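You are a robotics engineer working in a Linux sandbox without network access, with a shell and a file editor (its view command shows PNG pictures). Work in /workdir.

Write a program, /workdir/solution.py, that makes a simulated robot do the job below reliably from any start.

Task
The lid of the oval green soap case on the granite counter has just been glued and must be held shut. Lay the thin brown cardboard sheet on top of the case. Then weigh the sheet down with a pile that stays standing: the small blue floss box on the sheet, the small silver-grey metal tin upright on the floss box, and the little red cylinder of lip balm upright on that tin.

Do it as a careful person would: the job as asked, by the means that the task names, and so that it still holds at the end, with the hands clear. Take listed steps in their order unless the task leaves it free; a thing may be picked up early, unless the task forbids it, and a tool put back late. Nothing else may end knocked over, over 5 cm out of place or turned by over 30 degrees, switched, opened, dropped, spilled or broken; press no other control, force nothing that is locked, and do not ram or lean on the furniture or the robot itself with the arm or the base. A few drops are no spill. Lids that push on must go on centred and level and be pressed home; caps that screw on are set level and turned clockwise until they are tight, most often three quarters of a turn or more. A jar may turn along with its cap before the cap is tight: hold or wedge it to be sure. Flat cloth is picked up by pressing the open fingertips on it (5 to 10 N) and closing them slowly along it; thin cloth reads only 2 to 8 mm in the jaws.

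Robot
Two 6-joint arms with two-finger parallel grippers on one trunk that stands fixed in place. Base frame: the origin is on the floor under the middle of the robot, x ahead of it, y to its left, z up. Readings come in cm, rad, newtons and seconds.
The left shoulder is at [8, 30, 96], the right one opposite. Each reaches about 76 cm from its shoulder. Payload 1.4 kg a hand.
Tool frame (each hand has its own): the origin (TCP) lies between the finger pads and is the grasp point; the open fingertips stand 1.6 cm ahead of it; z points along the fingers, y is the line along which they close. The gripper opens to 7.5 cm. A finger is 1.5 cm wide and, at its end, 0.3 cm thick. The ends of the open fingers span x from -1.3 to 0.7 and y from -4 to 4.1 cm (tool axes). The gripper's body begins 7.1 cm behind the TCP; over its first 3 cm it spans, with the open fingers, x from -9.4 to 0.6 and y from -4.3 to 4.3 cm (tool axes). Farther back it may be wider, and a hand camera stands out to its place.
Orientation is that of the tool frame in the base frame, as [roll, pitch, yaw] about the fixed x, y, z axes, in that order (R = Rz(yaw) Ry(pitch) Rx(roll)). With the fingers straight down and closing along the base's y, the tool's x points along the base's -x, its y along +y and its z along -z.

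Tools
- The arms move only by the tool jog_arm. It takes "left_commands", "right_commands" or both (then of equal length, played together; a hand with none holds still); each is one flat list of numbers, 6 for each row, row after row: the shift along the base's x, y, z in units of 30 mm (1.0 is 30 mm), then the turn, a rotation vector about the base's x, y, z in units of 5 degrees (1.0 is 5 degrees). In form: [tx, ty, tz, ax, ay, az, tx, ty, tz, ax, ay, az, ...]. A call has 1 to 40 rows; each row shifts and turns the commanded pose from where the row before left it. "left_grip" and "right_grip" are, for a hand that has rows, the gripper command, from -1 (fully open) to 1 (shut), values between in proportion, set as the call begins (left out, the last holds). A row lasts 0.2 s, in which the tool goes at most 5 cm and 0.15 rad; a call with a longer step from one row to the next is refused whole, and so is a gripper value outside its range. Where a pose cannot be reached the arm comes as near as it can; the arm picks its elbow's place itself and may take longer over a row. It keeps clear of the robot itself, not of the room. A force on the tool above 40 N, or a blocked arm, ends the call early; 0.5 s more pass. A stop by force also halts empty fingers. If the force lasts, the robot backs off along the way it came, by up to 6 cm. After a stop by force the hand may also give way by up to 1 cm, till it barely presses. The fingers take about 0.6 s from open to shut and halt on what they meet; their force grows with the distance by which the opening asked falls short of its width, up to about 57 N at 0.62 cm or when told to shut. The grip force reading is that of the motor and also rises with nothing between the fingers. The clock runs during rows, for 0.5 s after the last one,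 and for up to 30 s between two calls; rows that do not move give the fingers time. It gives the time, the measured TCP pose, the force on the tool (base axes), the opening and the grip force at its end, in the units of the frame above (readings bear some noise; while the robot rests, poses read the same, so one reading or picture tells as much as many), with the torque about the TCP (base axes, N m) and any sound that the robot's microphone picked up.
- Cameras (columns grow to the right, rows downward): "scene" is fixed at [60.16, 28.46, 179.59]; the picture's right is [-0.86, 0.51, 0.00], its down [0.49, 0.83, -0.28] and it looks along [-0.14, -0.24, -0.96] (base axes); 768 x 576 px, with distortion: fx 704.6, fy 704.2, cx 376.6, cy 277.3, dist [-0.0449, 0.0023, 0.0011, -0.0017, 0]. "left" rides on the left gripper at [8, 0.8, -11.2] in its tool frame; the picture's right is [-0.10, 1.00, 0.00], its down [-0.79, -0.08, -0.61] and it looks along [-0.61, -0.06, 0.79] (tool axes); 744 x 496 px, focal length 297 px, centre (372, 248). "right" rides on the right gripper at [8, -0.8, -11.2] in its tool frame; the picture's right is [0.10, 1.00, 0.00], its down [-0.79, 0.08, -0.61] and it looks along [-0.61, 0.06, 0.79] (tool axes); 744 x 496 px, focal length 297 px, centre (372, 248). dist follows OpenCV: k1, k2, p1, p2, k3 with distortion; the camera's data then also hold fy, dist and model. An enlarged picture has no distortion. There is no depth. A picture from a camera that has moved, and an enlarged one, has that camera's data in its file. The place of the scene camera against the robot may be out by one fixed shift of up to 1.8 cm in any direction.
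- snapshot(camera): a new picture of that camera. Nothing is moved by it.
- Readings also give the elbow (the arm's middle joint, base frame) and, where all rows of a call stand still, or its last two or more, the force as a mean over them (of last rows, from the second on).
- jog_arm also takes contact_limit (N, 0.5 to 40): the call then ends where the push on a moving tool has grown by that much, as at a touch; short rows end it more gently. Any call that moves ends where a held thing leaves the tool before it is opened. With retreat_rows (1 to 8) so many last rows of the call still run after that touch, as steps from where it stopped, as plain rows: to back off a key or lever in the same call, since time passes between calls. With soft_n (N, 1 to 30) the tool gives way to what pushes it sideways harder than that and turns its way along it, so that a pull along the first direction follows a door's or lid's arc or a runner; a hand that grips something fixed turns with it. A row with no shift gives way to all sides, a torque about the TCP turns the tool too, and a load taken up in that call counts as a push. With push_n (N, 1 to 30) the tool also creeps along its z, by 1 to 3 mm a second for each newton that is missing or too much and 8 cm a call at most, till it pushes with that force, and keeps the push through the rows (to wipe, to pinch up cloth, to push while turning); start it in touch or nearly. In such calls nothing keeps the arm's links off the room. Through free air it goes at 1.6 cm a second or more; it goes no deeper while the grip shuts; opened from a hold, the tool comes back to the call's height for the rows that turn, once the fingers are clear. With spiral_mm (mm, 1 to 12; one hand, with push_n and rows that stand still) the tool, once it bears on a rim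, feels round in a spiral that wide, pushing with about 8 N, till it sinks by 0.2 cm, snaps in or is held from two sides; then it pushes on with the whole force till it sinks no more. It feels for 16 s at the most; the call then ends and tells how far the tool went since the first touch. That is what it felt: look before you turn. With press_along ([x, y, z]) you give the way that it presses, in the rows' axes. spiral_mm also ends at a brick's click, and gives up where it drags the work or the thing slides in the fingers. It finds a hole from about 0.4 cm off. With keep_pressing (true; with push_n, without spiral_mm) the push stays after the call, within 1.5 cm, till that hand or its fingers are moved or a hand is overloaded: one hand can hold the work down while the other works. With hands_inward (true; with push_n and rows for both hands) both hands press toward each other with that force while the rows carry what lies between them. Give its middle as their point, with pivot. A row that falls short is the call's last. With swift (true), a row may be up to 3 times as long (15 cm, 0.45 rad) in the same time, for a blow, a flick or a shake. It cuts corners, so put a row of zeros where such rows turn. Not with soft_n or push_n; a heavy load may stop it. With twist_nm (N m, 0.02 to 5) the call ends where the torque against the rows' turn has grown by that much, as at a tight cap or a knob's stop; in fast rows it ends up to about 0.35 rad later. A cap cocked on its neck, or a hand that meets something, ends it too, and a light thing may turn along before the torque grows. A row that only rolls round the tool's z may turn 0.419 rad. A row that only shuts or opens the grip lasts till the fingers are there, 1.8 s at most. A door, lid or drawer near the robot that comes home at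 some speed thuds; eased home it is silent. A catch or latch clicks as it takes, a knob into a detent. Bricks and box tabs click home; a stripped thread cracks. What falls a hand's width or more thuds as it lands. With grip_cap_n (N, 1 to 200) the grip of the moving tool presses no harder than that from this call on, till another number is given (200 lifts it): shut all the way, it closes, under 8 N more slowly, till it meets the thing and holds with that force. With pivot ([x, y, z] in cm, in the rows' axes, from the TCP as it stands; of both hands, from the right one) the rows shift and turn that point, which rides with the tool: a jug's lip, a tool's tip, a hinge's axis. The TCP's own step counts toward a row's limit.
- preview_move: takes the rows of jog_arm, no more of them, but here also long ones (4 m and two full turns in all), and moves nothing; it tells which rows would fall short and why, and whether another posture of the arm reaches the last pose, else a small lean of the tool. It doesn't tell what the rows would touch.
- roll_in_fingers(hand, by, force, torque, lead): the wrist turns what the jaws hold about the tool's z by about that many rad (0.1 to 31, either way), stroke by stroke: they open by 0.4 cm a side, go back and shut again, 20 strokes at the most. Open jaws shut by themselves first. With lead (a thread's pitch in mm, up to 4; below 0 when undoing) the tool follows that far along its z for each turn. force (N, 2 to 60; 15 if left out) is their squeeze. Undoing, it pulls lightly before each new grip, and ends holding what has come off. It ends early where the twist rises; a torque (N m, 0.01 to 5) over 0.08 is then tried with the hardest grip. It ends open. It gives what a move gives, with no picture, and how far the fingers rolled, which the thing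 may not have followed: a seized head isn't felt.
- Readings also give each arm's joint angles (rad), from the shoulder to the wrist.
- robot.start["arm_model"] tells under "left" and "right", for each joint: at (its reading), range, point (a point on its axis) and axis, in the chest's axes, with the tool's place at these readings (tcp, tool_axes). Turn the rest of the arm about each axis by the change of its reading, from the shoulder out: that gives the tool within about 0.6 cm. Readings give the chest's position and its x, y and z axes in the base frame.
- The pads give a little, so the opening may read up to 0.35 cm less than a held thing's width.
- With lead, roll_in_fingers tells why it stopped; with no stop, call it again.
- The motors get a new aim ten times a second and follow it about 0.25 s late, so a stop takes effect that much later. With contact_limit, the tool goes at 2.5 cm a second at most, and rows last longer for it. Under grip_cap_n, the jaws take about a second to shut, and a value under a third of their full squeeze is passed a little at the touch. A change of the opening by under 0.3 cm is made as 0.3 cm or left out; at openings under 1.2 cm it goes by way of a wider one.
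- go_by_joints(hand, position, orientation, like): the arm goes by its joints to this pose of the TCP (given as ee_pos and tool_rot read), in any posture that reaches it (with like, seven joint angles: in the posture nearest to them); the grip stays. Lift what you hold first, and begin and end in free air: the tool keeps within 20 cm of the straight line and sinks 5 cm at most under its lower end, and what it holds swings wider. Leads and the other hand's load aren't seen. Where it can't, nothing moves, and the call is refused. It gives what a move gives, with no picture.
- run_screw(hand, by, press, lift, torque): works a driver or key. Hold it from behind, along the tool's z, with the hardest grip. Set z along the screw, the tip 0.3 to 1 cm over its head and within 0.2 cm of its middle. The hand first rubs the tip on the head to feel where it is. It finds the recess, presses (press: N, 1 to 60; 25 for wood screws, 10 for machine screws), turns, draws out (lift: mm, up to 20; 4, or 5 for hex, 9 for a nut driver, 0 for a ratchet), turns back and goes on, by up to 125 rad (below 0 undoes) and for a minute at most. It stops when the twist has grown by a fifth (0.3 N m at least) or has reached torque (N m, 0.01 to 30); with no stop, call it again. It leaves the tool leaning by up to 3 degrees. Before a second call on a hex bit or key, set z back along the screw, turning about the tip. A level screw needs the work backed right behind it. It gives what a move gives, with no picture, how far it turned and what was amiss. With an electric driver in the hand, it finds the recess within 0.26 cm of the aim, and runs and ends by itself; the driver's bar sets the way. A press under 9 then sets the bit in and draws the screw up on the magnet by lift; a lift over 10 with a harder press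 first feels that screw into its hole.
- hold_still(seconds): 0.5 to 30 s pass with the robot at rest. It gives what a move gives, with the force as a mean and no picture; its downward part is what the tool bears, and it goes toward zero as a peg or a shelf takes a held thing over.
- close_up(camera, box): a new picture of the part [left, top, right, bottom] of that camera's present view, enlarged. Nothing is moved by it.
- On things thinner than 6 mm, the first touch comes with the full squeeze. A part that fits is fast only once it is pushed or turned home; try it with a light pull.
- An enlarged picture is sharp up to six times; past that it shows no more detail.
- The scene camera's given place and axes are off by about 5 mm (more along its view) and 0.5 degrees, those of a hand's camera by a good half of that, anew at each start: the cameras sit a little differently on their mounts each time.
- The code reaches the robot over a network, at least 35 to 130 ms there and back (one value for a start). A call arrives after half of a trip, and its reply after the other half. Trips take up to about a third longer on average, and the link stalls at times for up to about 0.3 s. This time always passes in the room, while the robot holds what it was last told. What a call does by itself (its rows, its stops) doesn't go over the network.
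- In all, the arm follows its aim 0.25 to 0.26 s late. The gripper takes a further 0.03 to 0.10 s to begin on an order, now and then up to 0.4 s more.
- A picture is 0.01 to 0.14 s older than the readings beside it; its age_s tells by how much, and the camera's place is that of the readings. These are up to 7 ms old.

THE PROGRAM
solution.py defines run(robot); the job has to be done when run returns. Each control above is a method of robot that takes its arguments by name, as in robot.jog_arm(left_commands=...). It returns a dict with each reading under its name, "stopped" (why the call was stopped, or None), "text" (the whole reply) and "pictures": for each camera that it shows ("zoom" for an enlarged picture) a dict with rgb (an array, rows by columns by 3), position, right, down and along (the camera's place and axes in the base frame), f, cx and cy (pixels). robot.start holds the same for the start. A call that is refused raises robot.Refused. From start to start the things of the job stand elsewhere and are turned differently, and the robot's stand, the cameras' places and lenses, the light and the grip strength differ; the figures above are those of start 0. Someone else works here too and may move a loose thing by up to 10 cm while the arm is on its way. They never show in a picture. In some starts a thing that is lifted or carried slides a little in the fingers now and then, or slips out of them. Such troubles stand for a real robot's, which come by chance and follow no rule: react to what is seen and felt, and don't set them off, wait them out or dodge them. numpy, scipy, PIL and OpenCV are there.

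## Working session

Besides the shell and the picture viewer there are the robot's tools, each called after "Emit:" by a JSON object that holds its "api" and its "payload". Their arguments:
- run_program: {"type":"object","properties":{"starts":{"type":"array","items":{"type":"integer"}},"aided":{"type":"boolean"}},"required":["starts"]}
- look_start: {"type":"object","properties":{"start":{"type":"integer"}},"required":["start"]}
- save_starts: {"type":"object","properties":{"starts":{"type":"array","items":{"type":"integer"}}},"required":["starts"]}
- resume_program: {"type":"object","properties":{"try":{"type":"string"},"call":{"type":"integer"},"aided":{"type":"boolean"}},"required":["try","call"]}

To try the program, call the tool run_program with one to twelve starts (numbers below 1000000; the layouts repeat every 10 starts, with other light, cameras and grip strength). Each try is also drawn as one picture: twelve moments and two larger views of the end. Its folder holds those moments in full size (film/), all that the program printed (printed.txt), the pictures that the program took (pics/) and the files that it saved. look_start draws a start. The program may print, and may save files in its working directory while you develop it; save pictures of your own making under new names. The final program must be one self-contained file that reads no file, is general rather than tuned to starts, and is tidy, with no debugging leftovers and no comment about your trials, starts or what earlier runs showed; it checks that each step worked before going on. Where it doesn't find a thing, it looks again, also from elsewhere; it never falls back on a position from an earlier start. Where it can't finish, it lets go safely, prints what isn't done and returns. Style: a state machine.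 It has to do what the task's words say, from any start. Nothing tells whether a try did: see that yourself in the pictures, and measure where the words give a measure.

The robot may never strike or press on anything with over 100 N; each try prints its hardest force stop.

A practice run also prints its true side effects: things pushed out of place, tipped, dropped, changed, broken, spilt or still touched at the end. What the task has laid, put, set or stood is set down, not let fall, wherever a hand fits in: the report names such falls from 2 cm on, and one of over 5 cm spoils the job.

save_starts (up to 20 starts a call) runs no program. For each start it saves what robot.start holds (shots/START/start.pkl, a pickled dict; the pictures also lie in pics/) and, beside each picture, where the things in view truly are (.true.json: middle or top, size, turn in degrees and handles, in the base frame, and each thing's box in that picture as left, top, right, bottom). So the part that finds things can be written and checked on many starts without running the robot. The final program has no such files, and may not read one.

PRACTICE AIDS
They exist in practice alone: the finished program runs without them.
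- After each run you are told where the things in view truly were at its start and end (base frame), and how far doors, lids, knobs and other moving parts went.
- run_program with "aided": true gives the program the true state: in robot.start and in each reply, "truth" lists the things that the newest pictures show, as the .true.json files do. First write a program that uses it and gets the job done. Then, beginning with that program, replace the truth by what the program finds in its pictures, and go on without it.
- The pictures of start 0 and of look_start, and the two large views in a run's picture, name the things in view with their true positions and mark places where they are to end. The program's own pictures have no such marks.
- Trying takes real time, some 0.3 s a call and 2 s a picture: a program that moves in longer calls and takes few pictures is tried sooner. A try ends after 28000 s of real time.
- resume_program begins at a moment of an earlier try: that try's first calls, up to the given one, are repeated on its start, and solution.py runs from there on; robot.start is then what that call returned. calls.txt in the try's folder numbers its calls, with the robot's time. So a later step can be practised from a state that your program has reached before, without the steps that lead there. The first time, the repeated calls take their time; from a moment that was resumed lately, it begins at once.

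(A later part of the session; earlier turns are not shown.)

```bash
cd /workdir && cat src/50_planning.py
```

```text
# ---------------------------------------------------------------- planning

STANDOFF = 7.0
HOVER = 3.5
JUT = 2.8
CRAMPED = -1.8


class Room:
    """The counter, the robot's base, and the poses of the things that rest on the counter or on the pile."""

    PLINTH = block((-8, 17), (-42, 42), (78, 85.5))
    CLUTTER_HEIGHT = 20.0

    def __init__(self, counter):
        self.counter, self.base, self.poses = counter, np.zeros(3), {}

    def solids(self, without=()):
        return [(thing.solid, pose) for thing, pose in self.poses.items() if thing not in without]

    def from_things(self, points, without=(), far=6.0):
        out = np.full(points.shape[:-1], far)
        for solid, pose in self.solids(without):
            near = np.linalg.norm(points - pose(solid.middle), axis=-1) < solid.radius + far
            out[near] = np.minimum(out[near], solid.distance(pose.inverse()(points[near])))
        return out

    def from_furniture(self, points):
        counter = self.counter
        wall = counter.left - points[..., 1]
        clutter = np.maximum(counter.from_clutter(points), points[..., 2] - counter.z - self.CLUTTER_HEIGHT)
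        slab = counter.slab.distance(counter.corner.inverse()(points))
        return np.minimum.reduce([wall, clutter, slab, self.PLINTH.distance(points - self.base)])

    def having(self, thing, pose):
        """The room as it would be with a thing at another pose, or without it."""
        other = copy.copy(self)
        other.poses = {key: value for key, value in {**self.poses, thing: pose}.items() if value is not None}
        return other

    def top_of(self, thing):
        return self.poses[thing](thing.size[2] * UP)

    def bears(self, support):
        """Whether something rests on a thing."""
        feet = np.array([np.r_[pose(thing.solid.middle)[:2], pose(thing.solid.corners)[:, 2].min() - 0.2]
                         for thing, pose in self.poses.items()])
        return np.any(support.solid.distance(self.poses[support].inverse()(feet)) < 0.1 * (feet[:, 2] > self.counter.z))

    def flattened(self, pose):
        return standing(np.r_[pose.p[:2], self.counter.z], heading(pose.R[:, 0]))

    def leaning(self, pose):
        """The pose of a sheet that lies at about `pose` with a part of it on the case."""
        flat = self.flattened(pose)
        props = (flat.inverse() @ self.poses[CASE])(CASE.solid.corners)
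        props = props[np.all(np.abs(props[:, :2]) < SHEET.size[:2] / 2, axis=1)]
        planes = Solid(np.r_[props, SHEET.solid.corners * [1, 1, 0], [-UP]]).planes
        plane = max(planes[planes[:, 2] > 0.1], key=lambda plane: plane[3] / plane[2])
        return flat @ Pose(-plane[3] / plane[2] * UP, rotation(np.cross(UP, plane[:3])))

    def stacked(self):
        """How many things of the pile, from the case up, stand as they should."""
        for count, (support, thing) in enumerate(zip(PILE, PILE[1:]), 1):
            if support not in self.poses or thing not in self.poses or self.poses[thing].tilt > 0.1:
                return count
            offset = self.poses[thing].p - self.top_of(support)
            if np.hypot(*offset[:2]) > min(1.6, support.size[0] / 4) or abs(offset[2]) > 0.5:
                return count
        return len(PILE)

    def spots(self, thing):
        """Places, close together, at which a thing may have come to rest: on the counter or on another thing."""
        spots = [self.counter.spots()]
        for support, pose in self.poses.items():
            if pose.tilt < 0.1:
                xs, ys = combinations(*(np.arange(1.3 - half, half - 1.2, 0.6) for half in support.size[:2] / 2))
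                spots.append(pose(np.c_[xs, ys, np.full(len(xs), support.size[2])]))
        spots = np.concatenate(spots)
        cluttered = (self.counter.from_clutter(spots) < 0.2 + 0.4 * min(thing.size)) & (thing in self.counter.identified)
        return spots[(self.from_things(spots + 0.25 * UP) > 0) & ~cluttered]

    def free_spots(self, thing, count):
        """Places on the counter at which a thing could stand by itself within easy reach, the best first."""
        counter, spots = self.counter, self.counter.spots()
        radius = np.hypot(*thing.size[:2]) / 2
        from_edge = np.minimum.reduce([spots[:, 0] - counter.front, spots[:, 1] - counter.right,
                                       counter.from_basin(spots)]) - radius
        from_others = np.minimum.reduce([self.from_things(spots + 2 * UP, [thing], 15.0), counter.left - spots[:, 1],
                                         counter.from_clutter(spots) - 1]) - radius
        merits = (np.minimum(from_others, 7) + np.minimum(from_edge, 2) - 0.3 * (spots[:, 0] - counter.front)
                  + 0.2 * np.minimum(np.linalg.norm(spots - self.poses.get(CASE, ORIGIN).p, axis=1), 25))
        out = []
        for k in np.argsort(-merits):
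            if min(from_edge[k], from_others[k]) > 0.7 and all(np.linalg.norm(spots[k] - spot) > 3 for spot in out):
                out.append(spots[k])
        return out[:count]


def route(arm, room, goal, wanted=2.5):
    """Postures by which an arm gets to a goal posture, well clear of everything and with its load kept low."""
    skin = arm.skin(arm.opening, arm.load)
    ends = arm.forward(np.array([arm.posture, goal]))
    spare = arm.clearance(room, ends, skin).min(1)
    lifts, backs = combinations((0, 2, 4, 7, 10, 14), (0, 4, 9))
    layers = [arm.posture[None]]
    for share in (0, 0.5, 1):
        seed = arm.posture + share * (goal - arm.posture)
        place = ends.p[0] + share * (ends.p[1] - ends.p[0])
        places = place + np.outer(lifts, UP) - np.outer(backs, level(heading(place - arm.shoulder)))
        layers.append(arm.solve(Pose(places, np.tile(arm.forward(seed).R, (len(places), 1, 1))), seed)[0])
    layers.append(goal[None])

    def effort(before, after):
        i, j = combinations(range(len(before)), range(len(after)))
        start, stop = arm.forward(before).at(i), arm.forward(after).at(j)
        cost = span(start.twist_to(stop))
        if arm.load:
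            counter, way = room.counter, np.linspace(start.p, stop.p, 5)
            exposed = ~counter.on_top(way, 2.0) | (counter.from_basin(way) < 3.0)
            cost *= 1 + (0.1 * (way[..., 2] - counter.z) + 2.0 * exposed).mean(0)
        return cost.reshape(len(before), -1)

    @cache
    def risk(layer, i, j):
        before, after = layers[layer][i], layers[layer + 1][j]
        length = span(arm.forward(before).twist_to(arm.forward(after)))
        tools = arm.forward(np.linspace(before, after, 2 + int(length / 1.5)))
        away = np.linalg.norm(tools.p[:, None] - ends.p, axis=-1)
        clear = arm.clearance(room, tools, skin).min(1)
        if np.any(clear < np.minimum(0, (spare - 0.1 + 0.1 * away).min(1))):
            return np.inf
        return 15 * length * np.maximum(np.minimum(wanted, (spare + 0.4 * away).min(1)) - clear, 0).mean()

    efforts = [effort(before, after) for before, after in zip(layers, layers[1:])]
    totals = efforts[0][0, :, None, None] + efforts[1][:, :, None] + efforts[2] + efforts[3][:, 0]
    best, chosen = np.inf, None
    for flat in np.argsort(totals, axis=None):
        cost, nodes = totals.flat[flat], (0, *np.unravel_index(flat, totals.shape), 0)
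        if cost > best - 2:
            break
        for layer in (0, 3, 1, 2):
            cost += risk(layer, nodes[layer], nodes[layer + 1]) if cost < best else 0
        if cost < best:
            best, chosen = cost, nodes
    if chosen is None:
        raise Trouble(f"the {arm.side} arm has no clear way")
    return np.array([layer[k] for layer, k in zip(layers, chosen)])


def backed(tools, share=1.0):
    return tools.shifted(-share * STANDOFF * tools.R[..., 2])


def opening_for(thing, pose=ORIGIN):
    """How far to open the fingers round a thing; one that lies on its side leaves them less room."""
    return 5.0 if thing is SHEET else min(WIDEST, max(thing.size[:2]) + (1.2 if pose.tilt > 1 else 2.4))


def holds(thing, toppled):
    """Tool poses in a thing's frame by which to hold it, in arrays that come to the same once it is held."""
    if thing is SHEET:
        half_x, half_y, half_z = thing.size / 2
        edges = [((x, -half_y, half_z), 90 * DEG) for x in (-7.5, -5, 0, 5, 7.5)] + [((-half_x, 0, half_z), 0.0)]
        ends, backs = combinations((0, np.pi), (0.0, 0.3, 0.6))
        for (place, inward), skew, roll in product(edges, (-20, -10, 0, 10, 20), (-90, 90)):
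            tools = aimed(place - np.outer(backs, level(inward)), inward + skew * DEG + 0 * ends, 90 * DEG, roll * DEG)
            yield standing((0, 0, 0), ends) @ tools
    else:
        yaws = np.arange(0, 360, 10 if thing.round else 90) * DEG
        grips, pitches, ends = thing.grips, range(20, 86, 5), [ORIGIN]
        if toppled:
            grips = product((thing.grips[0][0], thing.grips[-1][0]), (max(0.3, 2.3 - thing.size[0] / 2), 1.0))
            pitches, ends = (50, 60, 70, 80, 90, 100, 115, 130, 145), [ORIGIN, thing.flip]
        for (height, back), pitch, end in product(grips, pitches, ends):
            yield end @ aimed(height * UP - back * level(yaws), yaws, pitch * DEG)


def seated(thing, seat):
    """How a thing sits in the tool once the fingers have shut on it: in their middle, a flat one square to them."""
    if thing is SHEET:
        axis = seat.R[:, 2]
        seat = ORIGIN.twisted(np.r_[0, 0, 0, np.cross(axis, (0, np.sign(axis[1]), 0))]) @ seat
    return seat.shifted((0, -seat(thing.solid.middle)[1], 0))


def leaned(poses, yaws, lean, rise):
    """Poses tipped down toward `yaws` and raised."""
    return poses.twisted(np.c_[np.outer(rise, UP), np.cross(UP, level(yaws)) * lean[:, None]])


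def rate(arm, room, thing, tools, opening):
    """How well an arm can come to each tool pose, work the fingers there and leave; minus infinity: not at all."""
    merits = np.full(len(tools.p), -np.inf)
    skin = arm.skin(opening)
    tips = skin[0][:, 2] > -0.5
    ahead = tools.R[..., 2] + tools.R[..., 0] * tools.R[:, 2, 2:]
    askew = 1 - np.cos(heading(tools.p - arm.shoulder) - heading(ahead))
    live = np.nonzero(askew < 1.2)[0]
    clear = np.full((len(live), len(tips)), np.inf)
    for share in (0, 1, 0.6, 0.3):
        clear = np.minimum(clear, arm.clearance(room, backed(tools.at(live), share), skin, [thing]))
        free = (clear.min(1) > -0.4) & (clear[:, tips].min(1) > -0.1)
        live, clear = live[free], clear[free]
        if not len(live):
            return merits
    tools = tools.at(live)
    postures, slack = arm.solve(tools, arm.facing(tools))
    for other in (backed(tools), tools.shifted(2 * UP)):
        slack = np.minimum(slack, arm.solve(other, postures)[1] + 0.05)
    strain = (0.5 * np.exp(-clear[:, tips].min(1) / 0.4) + np.exp(-clear[:, ~tips].min(1) / 0.7)
              + 4 * np.maximum(-clear.min(1), 0) + np.exp(-np.abs(slack) / 0.2) + 0.3 * askew[live]
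              + arm.misgivings(tools))
    merits[live] = np.where(slack > 0.02, -strain, -np.inf)
    return merits


def best_pick(arm, room, thing, group):
    """Merit and tool pose of the best way to take up a thing by one of a group of holds, and how it will sit."""
    k, lean = combinations(range(len(group.p)), np.array([3, 6, 9, 12, 15] if thing is SHEET else [0]) * DEG)
    tools = room.poses[thing] @ group.at(k)
    tools = leaned(tools, heading(tools.R[..., 2]), lean, np.minimum(10 * lean, 0.9))
    beyond = np.maximum(np.abs(group.p[k]) - thing.solid.corners.max(0), 0).sum(1)
    merits = rate(arm, room, thing, tools, opening_for(thing, room.poses[thing])) - 4 * lean - (lean > 13 * DEG) - beyond
    best = merits.argmax()
    return merits[best], tools.at(best), seated(thing, group.at(k[best]).inverse())


def best_place(arm, room, thing, spot, seat, rest):
    """Merit and pose of the best way for a thing, which sits in the tool at `seat`, to touch down on a spot.

    A thing that is to rest on its side is best laid across the line from the shoulder, to be taken up again.
    """
    if thing is SHEET:
        swings, leans, edge, price = 50, (3, 6, 9, 12), 3.5 if spot[2] > room.counter.z + 1 else 7.0, 4
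    elif rest.tilt > 1:
        swings, leans, edge, price = 90, (0,), 0.0, 0
    else:
        swings, leans, edge, price = 50, (0, -5, 5, -10, 10), thing.size[0] / 2, 8
    swing, lean = combinations(np.arange(-swings, swings + 1, 10) * DEG, np.array(leans) * DEG)
    bearing = heading(spot - arm.shoulder)
    goals = standing(spot, bearing + swing - heading((rest @ seat.inverse()).R[:, 2]))
    goals = leaned(goals, bearing + swing, lean, edge * np.abs(np.sin(lean))) @ rest
    merits = rate(arm, room, thing, goals @ seat.inverse(), opening_for(thing, rest)) - price * np.abs(lean)
    merits -= 2 * (rest.tilt > 1) * np.abs(goals.R[..., 2] @ level(bearing))
    merits[room.from_things(goals(thing.solid.skin) + 0.5 * UP, [thing]).min(1) < 0] = -np.inf
    return merits.max(), goals.at(merits.argmax())


# A thing is taken with the tool at `pick`, sits in it at `seat`, and touches down on its `spot` in the pose `goal`.
Plan = namedtuple("Plan", "merit arm thing pick seat goal spot")
NO_PLAN = Plan(-np.inf, *[None] * 6)


def picks(arms, room, thing):
    """Plans, as yet without a goal, to take up a thing: the best first."""
    plans = []
    for arm, group in product(arms, list(holds(thing, room.poses[thing].tilt > 1))):
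        merit, pick, seat = best_pick(arm, room, thing, group)
        if thing is not SHEET:
            hold = seat.inverse()
            merit -= 0.6 * abs(130 * DEG - hold.tilt) + 0.2 * np.hypot(*hold.p[:2]) + hold.p[2] / thing.size[2] - 0.6
        plans.append(Plan(merit, arm, thing, pick, seat, None, None))
    return sorted(plans, key=lambda plan: -plan.merit)


def plan_move(plans, room, spot, rest=ORIGIN):
    """The best of the plans to take up a thing, carried on till it rests on a spot."""
    best = NO_PLAN
    for plan in plans:
        if plan.merit > best.merit:
            merit, goal = best_place(plan.arm, room, plan.thing, spot, plan.seat, rest)
            if plan.merit + merit > best.merit:
                best = plan._replace(merit=plan.merit + merit, goal=goal, spot=spot)
    return best


def best_drag(arm, room, goal):
    """A plan, without a spot, to set the fingertips on the sheet and draw it over the counter into the pose `goal`."""
    pose = room.poses[SHEET]
    xs, ys, swings, pitches = combinations((-5, 0, 5), (-2.5, 0, 2.5), np.arange(-40, 41, 20), (25, 40))
    touches = pose(np.c_[xs, ys, np.full(len(xs), SHEET.size[2])])
    tools = aimed(touches, heading(touches - arm.shoulder) + swings * DEG, pitches * DEG)
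    tools = tools.shifted(1.2 * UP - BLADE[0, 2] * tools.R[..., 2])
    seats = tools.inverse() @ room.flattened(pose)
    tips = np.array([(0, side * opening_for(SHEET) / 2, BLADE[0, 2]) for side in (1, -1)])
    on_sheet = np.all(np.abs(seats.inverse()(tips)[..., :2]) < SHEET.size[:2] / 2 - 1, axis=(1, 2))
    on_counter = room.counter.on_top((goal @ seats.inverse())(tips), 1.2).all(1)
    merits = (sum(rate(arm, room, SHEET, ends, opening_for(SHEET)) for ends in (tools, goal @ seats.inverse()))
              - 0.1 * np.hypot(xs, ys) - 0.5 * (touches[:, 2] - room.counter.z))
    merits[~(on_sheet & on_counter)] = -np.inf
    best = merits.argmax()
    return Plan(merits[best], arm, SHEET, tools.at(best), seats.at(best), goal, None)


def plan_drag(arms, room, spot):
    """A plan to make the sheet jut out over the counter's front edge, from where a hand can bring it to a spot."""
    flat, goals = room.flattened(room.poses[SHEET]), []
    turns = round(heading(flat.R[:, 0]) / (90 * DEG))
    for aside in (0, -2, 2, -4.5, 4.5, -8, 8):
        place = room.counter.front + SHEET.size[turns % 2] / 2 - JUT, flat.p[1] + aside, room.counter.z
        goal = standing(place, turns * 90 * DEG)
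        way = flat.twisted(np.outer(np.linspace(0, 1, 12), flat.twist_to(goal)))
        clear = room.from_things(way(SHEET.solid.skin) + UP, [SHEET]).min(1)
        if clear.min() > min(clear[0], 0) - 0.4 and clear[-1] > 0 and place[1] > room.counter.right + 6:
            goals.append((np.minimum(clear, 1.5).mean() + min(clear[-1], 1.5) - 0.2 * abs(aside), goal))
    for _, goal in sorted(goals, key=lambda pair: -pair[0])[:3]:
        drag = max((best_drag(arm, room, goal) for arm in arms), key=lambda plan: plan.merit)
        after = room.having(SHEET, goal)
        merit = 0.3 * drag.merit + plan_move(picks(arms, after, SHEET), after, spot).merit - 0.5
        if merit > -np.inf:
            return drag._replace(merit=merit)
    return NO_PLAN


def plan_fetch(arms, room, thing, spot):
    """The best plan to bring a thing to a spot or, for a sheet that is hard to get hold of, to drag it first."""
    plans = [plan_move(picks(arms, room, thing), room, spot)]
    if thing is SHEET and plans[0].merit < -3.5:
        plans.append(plan_drag(arms, room, spot))
    return max(plans, key=lambda plan: plan.merit)


def plan_step(arms, room, thing, spot, movable, cramped):
    """A plan to fetch a thing or, if that is too cramped, to set one of the `movable` things aside first."""
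    chosen = NO_PLAN if room.bears(thing) else plan_fetch(arms, room, thing, spot)
    best = chosen.merit
    for mover in movable if best <= cramped else ():
        without = room if mover is thing else room.having(mover, None)
        if room.bears(mover) or without.bears(thing):
            continue
        if mover is thing or plan_fetch(arms, without, thing, spot).merit > best + 0.6:
            plans, pose = picks(arms, room, mover), room.poses[mover]
            for rest, aside in product([ORIGIN] + [mover.resting(pose.R)] * int(pose.tilt > 1), room.free_spots(mover, 8)):
                first = plan_move(plans, room, aside, rest)
                if 0.5 * first.merit - 0.6 > best:
                    second = plan_fetch(arms, room.having(mover, first.goal), thing, spot)
                    if 0.5 * first.merit + second.merit - 0.4 > best:
                        best, chosen = 0.5 * first.merit + second.merit - 0.4, first
    return chosen


def plan_landing(plan, room):
    """A plan renewed for the load as it sits: upright on its spot, else aside, if need be on its side."""
    arm, (thing, seat) = plan.arm, plan.arm.load
    spots = [plan.spot] + room.free_spots(thing, 8)
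    lying = thing.resting((plan.goal if plan.goal.tilt > 1 else arm.pose @ seat).R)
    for rest, spot in product((ORIGIN, lying), spots):
        if rest is ORIGIN or spot[2] < room.counter.z + 1:
            merit, goal = best_place(arm, room, thing, spot, seat, rest)
            if merit > -np.inf:
                return plan._replace(seat=seat, goal=goal, spot=spot)
    raise Trouble(f"there is no place for the {thing.name}")


def lift_off(arm, room):
    """The shift that lifts a load and takes it away from whatever stands close by."""
    points, margins = arm.skin(arm.opening, arm.load)
    shifts = np.r_[[(0, 0, 0)], 1.5 * level(np.arange(8) * 45 * DEG)] + 2 * UP
    way = arm.pose(points) + np.multiply.outer((0.3, 0.6, 1.0), shifts)[:, :, None]
    clear = np.minimum(room.from_things(way) - margins, 1.0).min(-1).sum(0)
    crowded = (room.from_furniture(way[-1]) - margins).min(-1) < 0
    return shifts[np.argmax(clear - 5 * crowded - 0.2 * np.linalg.norm(shifts, axis=1))]
```

```bash
cd /workdir && cat src/60_job.py
```

```text
# ---------------------------------------------------------------- the scene camera

class Overhead:
    """The scene camera: whole pictures, close-ups, and the search for things in them."""

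    def __init__(self, robot, arms):
        self.robot, self.arms = robot, arms
        self.gains = white_gains(robot.start["pictures"]["scene"])
        self.whole = View(robot.start["pictures"]["scene"], self.gains)

    def look(self):
        self.whole = View(self.robot.snapshot(camera="scene")["pictures"]["scene"], self.gains)
        return self.whole

    def zoom(self, low, high):
        """A close-up that takes in the pixels from `low` to `high`."""
        size = np.array(self.whole.size)
        box = size * np.clip(np.max((high - low + 16) / size), 0.4, 1)
        corner = np.clip((low + high - box) / 2, 0, size - box)
        reply = self.robot.close_up(camera="scene", box=np.r_[corner, corner + box].astype(int).tolist())
        return View(reply["pictures"]["zoom"], self.gains)

    def close_up(self, thing, pose):
        pixels = self.whole.project(pose(thing.solid.corners))
        return self.zoom(pixels.min(0) - 10, pixels.max(0) + 10)

    def blockers(self, room, thing):
        return room.solids([thing]) + [part for arm in self.arms for part in arm.bulk() + arm.held()]

    def glance(self, room, thing):
        """The fit, in the last whole picture, of a thing at its known place."""
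        return fit_resting(self.whole, thing, room.poses[thing], self.blockers(room, thing))

    def check(self, room, thing):
        """The fit, in a new close-up, of a thing at its known place."""
        pose = room.poses[thing]
        return fit_resting(self.close_up(thing, pose), thing, pose, self.blockers(room, thing))

    def search(self, room, thing, rise=0.0):
        """The pose of a thing, wherever and however it rests, or None."""
        blockers, view, found = self.blockers(room, thing), None, []
        for rough in search(self.whole, thing, room.spots(thing), blockers)[:5]:
            if view is None or not view.shows(view.project(rough.pose(thing.solid.corners))).all():
                if found:
                    continue
                view = self.close_up(thing, rough.pose)
            fits = [fit_resting(view, thing, rough.pose, blockers, rise)]
            for _ in range(2 if thing is SHEET and CASE in room.poses else 0):
                fits.append(fit_resting(view, thing, room.leaning(fits[-1].pose), blockers))
            found += [fit for fit in fits if fit.good]
        return max(found, key=lambda fit: likeness(view, thing, fit)).pose if found else None

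    def map_room(self):
        """Map the counter from close-ups. Its height follows from how large the sheet looks."""
        room = Room(Counter([self.look()], COUNTER_HEIGHT, (28, -25), (100, 70)))
        sheet = self.search(room, SHEET, rise=1.5)
        if sheet is None:
            raise Trouble("the cardboard sheet is not to be seen")
        rough = room.counter
        xs, ys = combinations((rough.front, rough.front + 40), (rough.right, rough.left))
        pixels = self.whole.project(np.c_[xs, ys, np.full(4, rough.z)])
        low, high = np.maximum(pixels.min(0), 0), np.minimum(pixels.max(0), self.whole.size)
        half = (high - low) / 2
        tiles = [self.zoom(low + half * k, low + half * k + half) for k in np.array([(0, 0), (0, 1), (1, 0), (1, 1)])]
        room = Room(Counter([self.whole] + tiles, sheet.p[2], (rough.front - 10, rough.right - 10), (100, 70)))
        room.poses[SHEET] = sheet
        room.counter.fit_edges(self.whole, room.poses.items())
        return room


# ---------------------------------------------------------------- the job

COUNTER_HEIGHT = 86.0
SQUEEZE = 16.0
PRESS = 1.5
MOST_DEAD_ENDS = 3
MOST_SETBACKS = 12
MOST_STEPS = 200


def slid(seat, other, tolerance):
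    change = seat.twist_to(other)
    return np.linalg.norm(change[:3]) > tolerance or np.linalg.norm(change[3:]) > 6 * DEG


class State(Enum):
    UNFOLD = auto()
    MAP = auto()
    CALIBRATE = auto()
    SURVEY = auto()
    SEARCH = auto()
    PLAN = auto()
    REACH = auto()
    DRAG = auto()
    GRASP = auto()
    CARRY = auto()
    ALIGN = auto()
    SET_DOWN = auto()
    RELEASE = auto()
    RECOVER = auto()
    GIVE_UP = auto()
    DONE = auto()


class Job:
    """The state machine. Each state is the method of that name, which returns the next state or raises Trouble."""

    def __init__(self, robot):
        self.robot = robot
        self.arms = [Arm(robot, side) for side in ("left", "right")]
        self.arms[0].other, self.arms[1].other = self.arms[::-1]
        self.overhead = Overhead(robot, self.arms)
        self.room = self.source = self.landing = None
        self.task, self.restart = NO_PLAN, State.UNFOLD
        self.screened, self.last_seen = set(), {}
        self.steps = self.setbacks = self.detours = self.dead_ends = 0

    def run(self):
        state = State.UNFOLD
        while state is not State.DONE:
            self.steps += 1
            if self.steps > MOST_STEPS or self.setbacks == MOST_SETBACKS:
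                state = State.GIVE_UP
            try:
                state = getattr(self, state.name.lower())()
            except (Trouble, self.robot.Refused) as trouble:
                print(f"{state.name}: {trouble}")
                self.setbacks += 1
                state = State.RECOVER

    def dead_end(self, reason):
        """Look at everything again, or give up if that hasn't helped before."""
        print(reason)
        self.dead_ends += 1
        return State.SURVEY if self.dead_ends < MOST_DEAD_ENDS else State.GIVE_UP

    # ---- moving

    def way_to(self, arm, goal, exact=True):
        """Postures that bring the tool through free air to a pose, or, if that need not be exact, near it."""
        postures, slack = arm.solve(goal.at(None), arm.facing(goal.at(None)))
        if exact and slack[0] < 0:
            raise Trouble(f"the {arm.side} arm can't reach there")
        return route(arm, self.room, postures[0])

    def haul(self, goal):
        """Take the load to a tool pose, with a look after each short leg. Stop early if it has slid."""
        arm, seat = self.task.arm, self.task.arm.load[1]
        way = arm.trace(self.way_to(arm, goal, exact=False), 1.0)
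        for leg in np.array_split(way[1:], 1 + len(way) // 13):
            arm.follow(np.r_[[arm.posture], leg], 1.5)
            self.watch(self.check_load())
            if slid(seat, arm.load[1], 0.5):
                return False
        return True

    def rest_posture(self, arm):
        rest = aimed([arm.shoulder * [1, 1, 0] + (18, 0, COUNTER_HEIGHT + 16)], [0.0], 30 * DEG)
        return arm.solve(rest, arm.facing(rest))[0][0]

    def parked(self, arm):
        return np.abs(arm.posture - self.rest_posture(arm)).max() < 0.2

    def park(self, arm):
        """Take an empty hand away, by a wide berth while the place of something isn't known."""
        if arm.empty and not self.parked(arm):
            arm.follow(route(arm, self.room, self.rest_posture(arm), 6.0 if self.missing() else 2.5), 2.5)

    def lookouts(self, arm):
        """Postures, high over the counter's front, from which a hand's camera sees much of the granite."""
        counter, side = self.room.counter, np.sign(arm.shoulder[1])
        xs, ys, swings, pitches, rolls = combinations((-6, 0, 6), (4, 12, 20, 30, 40), (-20, 0, 20), (35, 55),
                                                      (-40, 0, 40, 90 * side))
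        places = np.c_[counter.front + xs, counter.right + ys, np.full(len(xs), counter.z + 17)]
        tools = aimed(places, heading(places - arm.shoulder) + swings * DEG, pitches * DEG, rolls * DEG)
        postures, slack = arm.solve(tools, arm.facing(tools))
        clear = arm.clearance(self.room, tools, arm.skin(WIDEST)).min(1)
        granite = counter.grid(25)[counter.granite[::25, ::25] > 0]
        seen = (tools @ arm.mount).inverse()(granite)
        x, y, depth = np.moveaxis(seen, -1, 0)
        shown = ((np.abs(x) < 1.1 * depth) & (-y < 0.75 * depth) & (y < 0.1 * depth) & (depth < 45)).sum(1)
        return postures[(slack > 0.15) & (clear > 4.5) & (shown > 50) & (arm.misgivings(tools) < 0.1)]

    def look_from(self, arm, posture):
        arm.follow(route(arm, self.room, posture, wanted=4.5), 2.5)
        return self.look(arm)

    # ---- seeing

    def look(self, arm):
        """A picture from a hand, whose true pose is learnt from it where it shows the granite."""
        view = arm.look()
        arm.locate(view, self.room.counter, self.room.solids())
        return view

    def missing(self):
        held = [arm.load[0] for arm in self.arms if arm.load]
        return [thing for thing in PILE if thing not in self.room.poses and thing not in held]

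    def note(self, thing, pose):
        """Take down where a thing is, or that this isn't known."""
        if pose:
            pose = self.last_seen[thing] = thing.fallen_from(self.last_seen.get(thing, pose), pose)
            if thing not in self.room.counter.identified:
                self.room.counter.identify(self.overhead.whole, thing, pose)
        self.room = self.room.having(thing, pose)

    def find_things(self):
        """Check the known places from the top down, and search for whatever isn't there.

        The sheet is searched for at once, since it may cover the case.
        """
        self.overhead.look()
        self.screened.clear()
        for thing in reversed(PILE):
            if thing in self.room.poses and not self.room.bears(thing):
                fit = self.overhead.check(self.room, thing)
                if fit.good or fit.visible > 0.5:
                    self.note(thing, fit.pose if fit.good else None)
            if thing is SHEET and thing in self.missing():
                self.note(thing, self.overhead.search(self.room, thing))
        for thing in self.missing():
            self.note(thing, self.overhead.search(self.room, thing))

    def blockers(self, arm, view, things=()):
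        """What may hide things from a hand's camera."""
        counter = self.room.counter
        edge = [(counter.slab, counter.corner)] if view.pose.p[2] < counter.z + 0.5 else []
        return self.room.solids(things) + arm.jaws() + edge

    def sight(self, arm, view, things):
        """Fit a group of resting things in a hand's view; the fit is that of the first."""
        group = [(thing, self.room.poses[thing]) for thing in things]
        thing, pose = group[0]
        free = freedom((0.4, 0.4, 0.2), (0, 0, 0.03 * (len(things) == 1 and thing.shows_yaw(pose))))
        return fit_outline(group, [view], free, self.blockers(arm, view, things) + arm.held())

    def watch(self, view):
        """The things' fits in the working hand's view and from above, after making sure that none has been moved."""
        self.overhead.look()
        fits = {thing: (self.sight(self.task.arm, view, [thing]), self.overhead.glance(self.room, thing))
                for thing in self.room.poses}
        for thing in fits.keys() - self.screened:
            if any(fit.gone for fit in fits[thing]) and not any(fit.good for fit in fits[thing]):
                raise Trouble(f"the {thing.name} is no longer where it was")
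        return fits

    def aim(self):
        """Correct the planned grip by where the hand's camera sees the thing. Whether any camera sees it."""
        thing = self.task.thing
        near, above = self.watch(self.look(self.task.arm))[thing]
        if near.good and thing is not SHEET:
            self.task = self.task._replace(pick=near.pose @ self.room.poses[thing].inverse() @ self.task.pick)
            self.room.poses[thing] = near.pose
        return near.good or above.good

    def check_load(self):
        """A view from the working hand, by which is seen how its load sits in the fingers by now."""
        arm = self.task.arm
        view, (thing, seat), tool = self.look(arm), arm.load, arm.pose
        if arm.empty:
            raise Trouble(f"the {thing.name} is not in the fingers")
        if thing is SHEET:
            blockers = [part for other in self.arms for part in other.bulk()]
            fit = fit_load(self.overhead.close_up(thing, tool @ seat), thing, tool, seat, blockers)
        else:
            fit = fit_load(view, thing, tool, seat, self.blockers(arm, view))
        if fit.good:
            arm.load = thing, tool.inverse() @ fit.pose
        return view

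    def on_pile(self):
        return self.task.spot[2] > self.room.counter.z + 1

    def target(self):
        """The tool pose, by a new look at the load and the pile, at which the load just rests on its spot."""
        arm, goal = self.task.arm, self.task.goal
        view = self.check_load()
        self.watch(view)
        if self.on_pile() and self.task.thing is not SHEET:
            pile = PILE[:PILE.index(self.task.thing)][:-3:-1]
            fit = self.sight(arm, view, pile)
            if fit.good:
                goal = goal.shifted(fit.pose.p - self.room.poses[pile[0]].p)
        return goal @ arm.load[1].inverse()

    # ---- states

    def unfold(self):
        """Take the arms out of the scene camera's way."""
        for arm in self.arms:
            if arm.pose.p[2] < COUNTER_HEIGHT + 8:
                arm.slide(np.array([-3, 0, 9.5, 0, -10 * DEG, 0]), 2.0)
            arm.follow(np.array([arm.posture, self.rest_posture(arm)]), 2.5)
            arm.find_fingers()
        self.restart = State.MAP
        return State.MAP

    def map(self):
        self.room = self.overhead.map_room()
        self.note(SHEET, self.room.poses[SHEET])
        self.find_things()
        self.restart = State.CALIBRATE
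        return State.CALIBRATE

    def calibrate(self):
        """Look at the granite from wherever a hand's true pose is least known, till it is known everywhere."""
        for arm in self.arms:
            self.park(arm.other)
            postures = self.lookouts(arm)
            for _ in range(min(9, len(postures) - 1)):
                doubts = arm.doubt(postures)
                if doubts.max() < 0.42:
                    break
                k = np.argmax(doubts + 10 * (np.abs(postures[:, 5]) < 0.5) * (doubts > 2))
                self.look_from(arm, postures[k])
                postures = np.delete(postures, k, 0)
            if not len(postures) or np.median(arm.doubt(postures)) > 0.6:
                raise Trouble(f"the {arm.side} hand can't tell where it is")
        self.room.base = np.mean([arm.errors[:3] for arm in self.arms], axis=0)
        self.restart = State.SURVEY
        return State.SURVEY

    def survey(self):
        for arm in self.arms:
            self.park(arm)
        self.find_things()
        return State.SEARCH if self.missing() else State.PLAN

    def search(self):
        """Put back any load, and look with the hands' cameras for what the scene camera doesn't show."""
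        if any(arm.load for arm in self.arms):
            self.task = self.task._replace(spot=self.source)
            return State.CARRY
        for arm in self.arms:
            for posture in np.random.default_rng(self.steps).permutation(self.lookouts(arm))[:3]:
                view = self.look_from(arm, posture)
                for thing in self.missing():
                    fits = search(view, thing, self.room.spots(thing), self.blockers(arm, view))
                    if fits and fits[0].good:
                        self.note(thing, fits[0].pose)
                        self.screened.add(thing)
                if not self.missing():
                    self.park(arm)
                    return State.PLAN
            self.park(arm)
        return self.dead_end("Not to be seen: " + ", ".join(thing.name for thing in self.missing()))

    def plan(self):
        stacked = self.room.stacked()
        if stacked == len(PILE):
            return State.DONE
        thing, spot = PILE[stacked], self.room.top_of(PILE[stacked - 1])
        if any(arm.load for arm in self.arms):
            self.task = self.task._replace(spot=spot if thing is self.task.thing else self.source)
            return State.CARRY
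        cramped = CRAMPED if thing is not SHEET and self.detours < 3 else -np.inf
        self.task = plan_step(self.arms, self.room, thing, spot, PILE[max(stacked, 2):], cramped)
        if self.task is NO_PLAN:
            return self.dead_end(f"No hand can bring the {thing.name} to the pile")
        return State.REACH

    def reach(self):
        """Come before the thing with open fingers, and aim them by the hand's camera."""
        arm = self.task.arm
        arm.open(opening_for(self.task.thing, self.room.poses[self.task.thing]))
        high = backed(self.task.pick)
        high = high.shifted(UP * max(0, self.room.counter.z + 11 - high.p[2]))
        arm.follow(self.way_to(arm, high, exact=False), 2.5)
        seen = self.aim()
        arm.follow(self.way_to(arm, backed(self.task.pick)), 2.0)
        seen |= self.aim()
        arm.settle(backed(self.task.pick, 0.55), 0.25)
        if not self.aim() and not seen:
            raise Trouble(f"no camera shows the {self.task.thing.name}")
        arm.settle(self.task.pick)
        return State.DRAG if self.task.spot is None else State.GRASP

    def drag(self):
        """Press the fingertips lightly on the sheet and draw it to the counter's edge."""
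        arm = self.task.arm
        self.aim()
        if not arm.lower(self.task.pick.shifted(-4 * UP)):
            raise Trouble("the fingertips don't meet the cardboard sheet")
        way = arm.pose.twist_to(self.task.goal @ self.task.seat.inverse())
        arm.slide(np.r_[-PRESS * UP, 0, 0, 0], 0.3)
        arm.slide(way * [1, 1, 0, 0, 0, 1])
        arm.slide(np.r_[PRESS * UP, 0, 0, 0], 0.3)
        arm.settle(arm.pose.shifted(HOVER * UP), 0.6)
        self.note(SHEET, self.task.goal)
        return State.SURVEY

    def grasp(self):
        arm, thing = self.task.arm, self.task.thing
        self.aim()
        arm.settle(self.task.pick)
        arm.shut(SQUEEZE)
        pose = self.room.poses.pop(thing)
        arm.load = thing, seated(thing, arm.pose.inverse() @ pose)
        self.source = pose(thing.solid.middle) * [1, 1, 0] + self.room.counter.z * UP
        arm.settle(arm.pose.shifted(lift_off(arm, self.room)), 0.6)
        self.check_load()
        return State.CARRY

    def carry(self):
        """Bring the load, as it sits in the fingers by now, over its spot."""
        self.task = plan_landing(self.task, self.room)
        arrived = self.haul((self.task.goal @ self.task.seat.inverse()).shifted(HOVER * UP))
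        return State.ALIGN if arrived else State.CARRY

    def align(self):
        """Bring the load level and close over its spot."""
        arm = self.task.arm
        for height in (1.6, 1.0, 1.0, 1.0, 1.0):
            self.landing = self.target()
            if slid(self.task.seat, arm.load[1], 2.0):
                return State.CARRY
            miss = arm.pose.twist_to(self.landing)
            if np.hypot(*miss[:2]) < 0.3 and np.hypot(*miss[3:5]) < 2.5 * DEG and miss[2] > -1.9:
                break
            arm.settle(self.landing.shifted(height * UP), 0.25)
        return State.SET_DOWN

    def set_down(self):
        """Lower the load till it is seen to touch, or is felt to and is seen to be close."""
        arm = self.task.arm
        for _ in range(2):
            borne = arm.lower(self.landing)
            self.landing = self.target()
            miss = arm.pose.twist_to(self.landing)
            if np.hypot(*miss[:2]) > 0.8 or np.hypot(*miss[3:5]) > 8 * DEG:
                break
            if miss[2] > (-1.0 if borne else -0.45):
                return State.RELEASE
        raise Trouble(f"the {self.task.thing.name} has not come down on its spot")

    def release(self):
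        arm = self.task.arm
        thing, seat = arm.load
        pose = self.last_seen[thing] = arm.pose @ seat
        arm.open(arm.opening + 0.8)
        arm.open(opening_for(thing, pose))
        arm.load = None
        self.note(thing, standing(self.task.spot, heading(pose.R[:, 0])) if pose.tilt < 0.3 else pose)
        self.detours += not self.on_pile()
        arm.slide(arm.pose.twist_to(backed(arm.pose)))
        self.look(arm)
        return State.SURVEY

    def recover(self):
        """Back away from whatever went wrong. A load waits over the place that it came from."""
        task, arm = self.task, self.task.arm
        if not arm or self.parked(arm):
            return self.restart
        if arm.empty:
            if arm.load:
                self.last_seen[task.thing], arm.load = arm.pose @ arm.load[1], None
            arm.mishaps.append(task.pick)
            arm.open(opening_for(task.thing, task.pick @ task.seat))
            arm.slide(np.r_[UP - 0.7 * STANDOFF * arm.pose.R[:, 2], 0, 0, 0])
            self.find_things()
        else:
            arm.mishaps.append(task.goal @ task.seat.inverse())
            with suppress(Trouble):
                arm.settle(arm.pose.shifted(2 * UP), 0.6)
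            self.find_things()
            self.haul(task.pick.shifted(HOVER * UP))
        return self.restart

    def give_up(self):
        """Set down what is held, take the hands away and tell what isn't done."""
        for arm in self.arms if self.room else ():
            with suppress(Trouble, self.robot.Refused):
                if not arm.empty:
                    self.task = self.task._replace(spot=self.source)
                    self.carry()
                    arm.lower(self.task.goal @ arm.load[1].inverse())
                    self.release()
            with suppress(Trouble, self.robot.Refused):
                self.park(arm)
        print("Not on the pile:", ", ".join(thing.name for thing in PILE[self.room.stacked() if self.room else 1:]))
        return State.DONE


def run(robot):
    Job(robot).run()
```

```bash
cd /workdir && cat dev/ed.py dev/debug.py dev/ev.sh dev/show.py
```

```text
def sub(path, old, new):
    path='/workdir/src/'+path if '/' not in path else path
    s=open(path).read(); assert s.count(old)==1, (path, s.count(old), old[:80]); open(path,'w').write(s.replace(old,new))
def cut(path, start, stop, new):
    path='/workdir/src/'+path if '/' not in path else path
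    s=open(path).read(); assert s.count(start)==1,(path,s.count(start),start); i=s.index(start); j=s.index(stop,i+1) if stop else len(s)
    open(path,'w').write(s[:i]+new+s[j:])
S,V,C,A,P,J='10_shapes.py','20_vision.py','30_counter.py','40_arm.py','50_planning.py','60_job.py'


# ======== dev wrapper
import pickle, time, traceback
np.set_printoptions(precision=2, suppress=True, linewidth=200)
LOG, FITS, STATE = [], [], {'truth': None, 'state': '', 'n': 0}
def say(*a):
    LOG.append(' '.join(str(x) for x in a))
_vinit = View.__init__
def vinit(self, picture, gains):
    _vinit(self, picture, gains); picture['gains'] = gains; self.picture = picture; self.truth = STATE['truth']; self.call = STATE['n']
View.__init__ = vinit
_fit = fit_outline
def fit_outline(group, views, free, blockers=()):
    f = _fit(group, views, free, blockers)
    v = views[0]; kind = 'hand' if v.size[0] == 744 else 'zoom' if v.K[0, 0] > 900 else 'scene'
    tw = group[0][1].twist_to(f.pose)
    if (kind != 'scene' or f.gone and STATE['state'] not in ('map', 'survey', 'recover')) and f.visible > 0.1:
        say(f"   fit#{len(FITS)} {kind} {group[0][0].name}x{len(group)} d{tw[:3]} r{np.degrees(tw[3:]).round(1)} e{f.edge:.2f} c{f.colour:.2f} v{f.visible:.2f}{'' if f.good else ' GONE' if f.gone else ' BAD'}")
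    FITS.append(dict(state=STATE['state'], kind=kind, picture=v.picture, pose=tuple(v.pose), group=[(t.name, tuple(p)) for t, p in group], free=free,
                     blockers=[(s.corners, tuple(p)) for s, p in blockers], fit=(tuple(f.pose), *f[1:]), truth=v.truth))
    return f
_locate = Arm.locate
def locate(self, view, counter, blockers):
    before, d = self.pose, self.doubt(self.posture)
    ok = _locate(self, view, counter, blockers)
    tw = before.twist_to(self.pose)
    say(f"   locate {self.side} {'ok' if ok else '--'} doubt {d:.2f} d{tw[:3]} r{np.degrees(tw[3:]).round(1)}")
    return ok
Arm.locate = locate
_slide = Arm.slide
def slide(self, twist, step=0.6):
    before = self.pose
    _slide(self, twist, step)
    got = before.twist_to(self.pose)
    say(f"     slide {twist[:3]} {np.degrees(twist[3:]).round(1)} got {got[:3]} {np.degrees(got[3:]).round(1)} F{np.round(STATE['reply'][self.side + '_ft_force']).astype(int)}")
Arm.slide = slide
JOINTS = []
_jog = Arm.jog
def jog(self, aims, **k):
    before, load = self.posture, self.load
    try: _jog(self, aims, **k)
    except Trouble:
        say(f"   !! at {self.pose.p} opening {self.opening} over counter {self.pose.p[2] - STATE['job'].room.counter.z:.1f}"); raise
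    JOINTS.append((self.side, STATE['state'], load and load[0].name, before, aims[-1], self.lead, self.posture))
Arm.jog = jog
_load = fit_load
def fit_load(view, thing, tool, seat, blockers):
    n, m = len(LOG), len(FITS); f = _load(view, thing, tool, seat, blockers); del LOG[n:]; del FITS[m + 1:]
    FITS[m]['fit'] = (tuple(f.pose), *f[1:]); tw = (tool @ seat).twist_to(f.pose); t = [t for t in view.truth or [] if t['name'] == {'tin': 'small tin'}.get(thing.name, thing.name)]
    arm = STATE['job'].task.arm
    say(f"   load#{m} t={STATE['clock']:.0f} at {tool.p.round(1)} d{tw[:3].round(1)} r{np.degrees(np.linalg.norm(tw[3:])):.0f} e{f.edge:.2f} c{f.colour:.2f}{'' if f.good else ' BAD'} tilt {np.degrees(f.pose.tilt):.0f} w{arm.opening} g{STATE['reply'][arm.side + '_gripper_force']}", f"true {t[0]['tilt']} {(f.pose(thing.solid.middle) - t[0]['centre']).round(1)}" if t else '')
    return f
SPENT = {}
class Spy:
    def __init__(self, robot):
        self.robot, self.start, self.Refused = robot, robot.start, robot.Refused
        STATE['truth'] = robot.start.get('truth')
    def __getattr__(self, name):
        def call(**k):
            t0 = time.time(); r = getattr(self.robot, name)(**k); STATE['n'] += 1; key = name + k.get('camera', '')[:1]; SPENT[key] = SPENT.get(key, np.zeros(2)) + (1, time.time() - t0)
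            if r.get('truth') is not None: STATE['truth'] = r['truth']
            if r.get('clock'): STATE['clock'] = r['clock']
            if 'left_ft_force' in r: STATE['reply'] = r
            for word in ('out of reach', 'thud', 'sound', 'heard'):
                if word in r.get('text', ''): say('   !!', STATE['n'], [l for l in r['text'].split('\n') if word in l][0][:200]); break
            if r.get('stopped'): say('   !! stopped', r['stopped'])
            return r
        return call
def wrap(name):
    f = getattr(Job, name)
    def g(self):
        STATE['state'] = name; say(f"{name.upper()} call {STATE['n']} t={STATE.get('clock', 0):.0f}")
        try:
            out = f(self)
        except Trouble as t:
            say('  TROUBLE', t); raise
        t = self.task
        if name == 'plan' and out is State.REACH: say(f"  {t.thing.name} {t.arm.side} merit {t.merit:.2f} yaw {np.degrees(heading(t.pick.R[:, 2])):.0f} pitch {180 - np.degrees(t.pick.tilt):.0f} spot {t.spot} goal tilt {np.degrees(t.goal.tilt):.0f} grip {(self.room.poses[t.thing].inverse() @ t.pick).p if t.thing in self.room.poses else ''}")
        if name == 'calibrate': say('  base', self.room.base, [a.errors[:3] for a in self.arms], [self.room.poses[CASE](CASE.solid.middle) - t['centre'] for t in self.robot.start.get('truth') or [] if t['name'] == 'soap box'])
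        if name == 'grasp': say(f"  opening {t.arm.opening}")
        return out
    setattr(Job, name, g)
for s in State:
    if hasattr(Job, s.name.lower()): wrap(s.name.lower())
def run(robot):
    t0 = time.time(); job = None
    try:
        job = STATE['job'] = Job(Spy(robot)); job.run()
    except Exception:
        print(traceback.format_exc()[-700:])
    say({k: v.round().tolist() for k, v in SPENT.items()}); open('log.txt', 'w').write('\n'.join(LOG) + '\n')
    pickle.dump(FITS, open('fits.pkl', 'wb')); pickle.dump(JOINTS, open('joints.pkl', 'wb'))
    if job.room: pickle.dump({k: v for k, v in vars(job.room.counter).items() if k not in ('slab', 'corner', 'identified')}, open('counter.pkl', 'wb'))
    print(f"stacked {job.room.stacked() if job.room else 0} setbacks {job.setbacks} detours {job.detours} calls {STATE['n']} real {time.time() - t0:.0f}s")
#!/bin/sh
# events of runs: slides, troubles, stops
for d in /workdir/runs/$1*/; do echo "== $(basename $d)"; python3 - "$d" <<'PY'
import sys,re
last=''
for l in open(sys.argv[1]+'log.txt'):
    m=re.search(r'load#.* d\[(.*?)\] r(\d+)',l); show=False
    if re.match(r'^[A-Z_]+ call',l): last=l.split()[0]
    if m:
        d=[float(x) for x in m.group(1).split()]; show=max(map(abs,d))>.45 or int(m.group(2))>5 or 'BAD' in l
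    if show or '!!' in l or 'TROUBLE' in l or ' merit ' in l: print(re.sub(r' +',' ',(last[:5]+' ' if ' merit ' not in l else '')+l.strip()).replace(' 0.',' .').replace('-0.','-.').replace('cardboard ','')[:150])
PY
done
exec(open('/workdir/dev/lib.py').read())
ims=[]
for a in sys.argv[1:]:
    run,ks=a.split(':'); F=load(run)
    for k in ks.split(','):
        f=F[int(k.rstrip('mf'))]; g,v,free,bl=unpack(f)
        im=draw(v,g,[g[0][1],Pose(*f['fit'][0])],mask=patches(v,*g[0])[0][1] if 'm' in k else None,zoom=.6 if 'f' in k else None); cv2.putText(im,f'{run}:{k}',(3,14),0,.45,(255,255,255)); ims.append(im)
sheet(ims)
```

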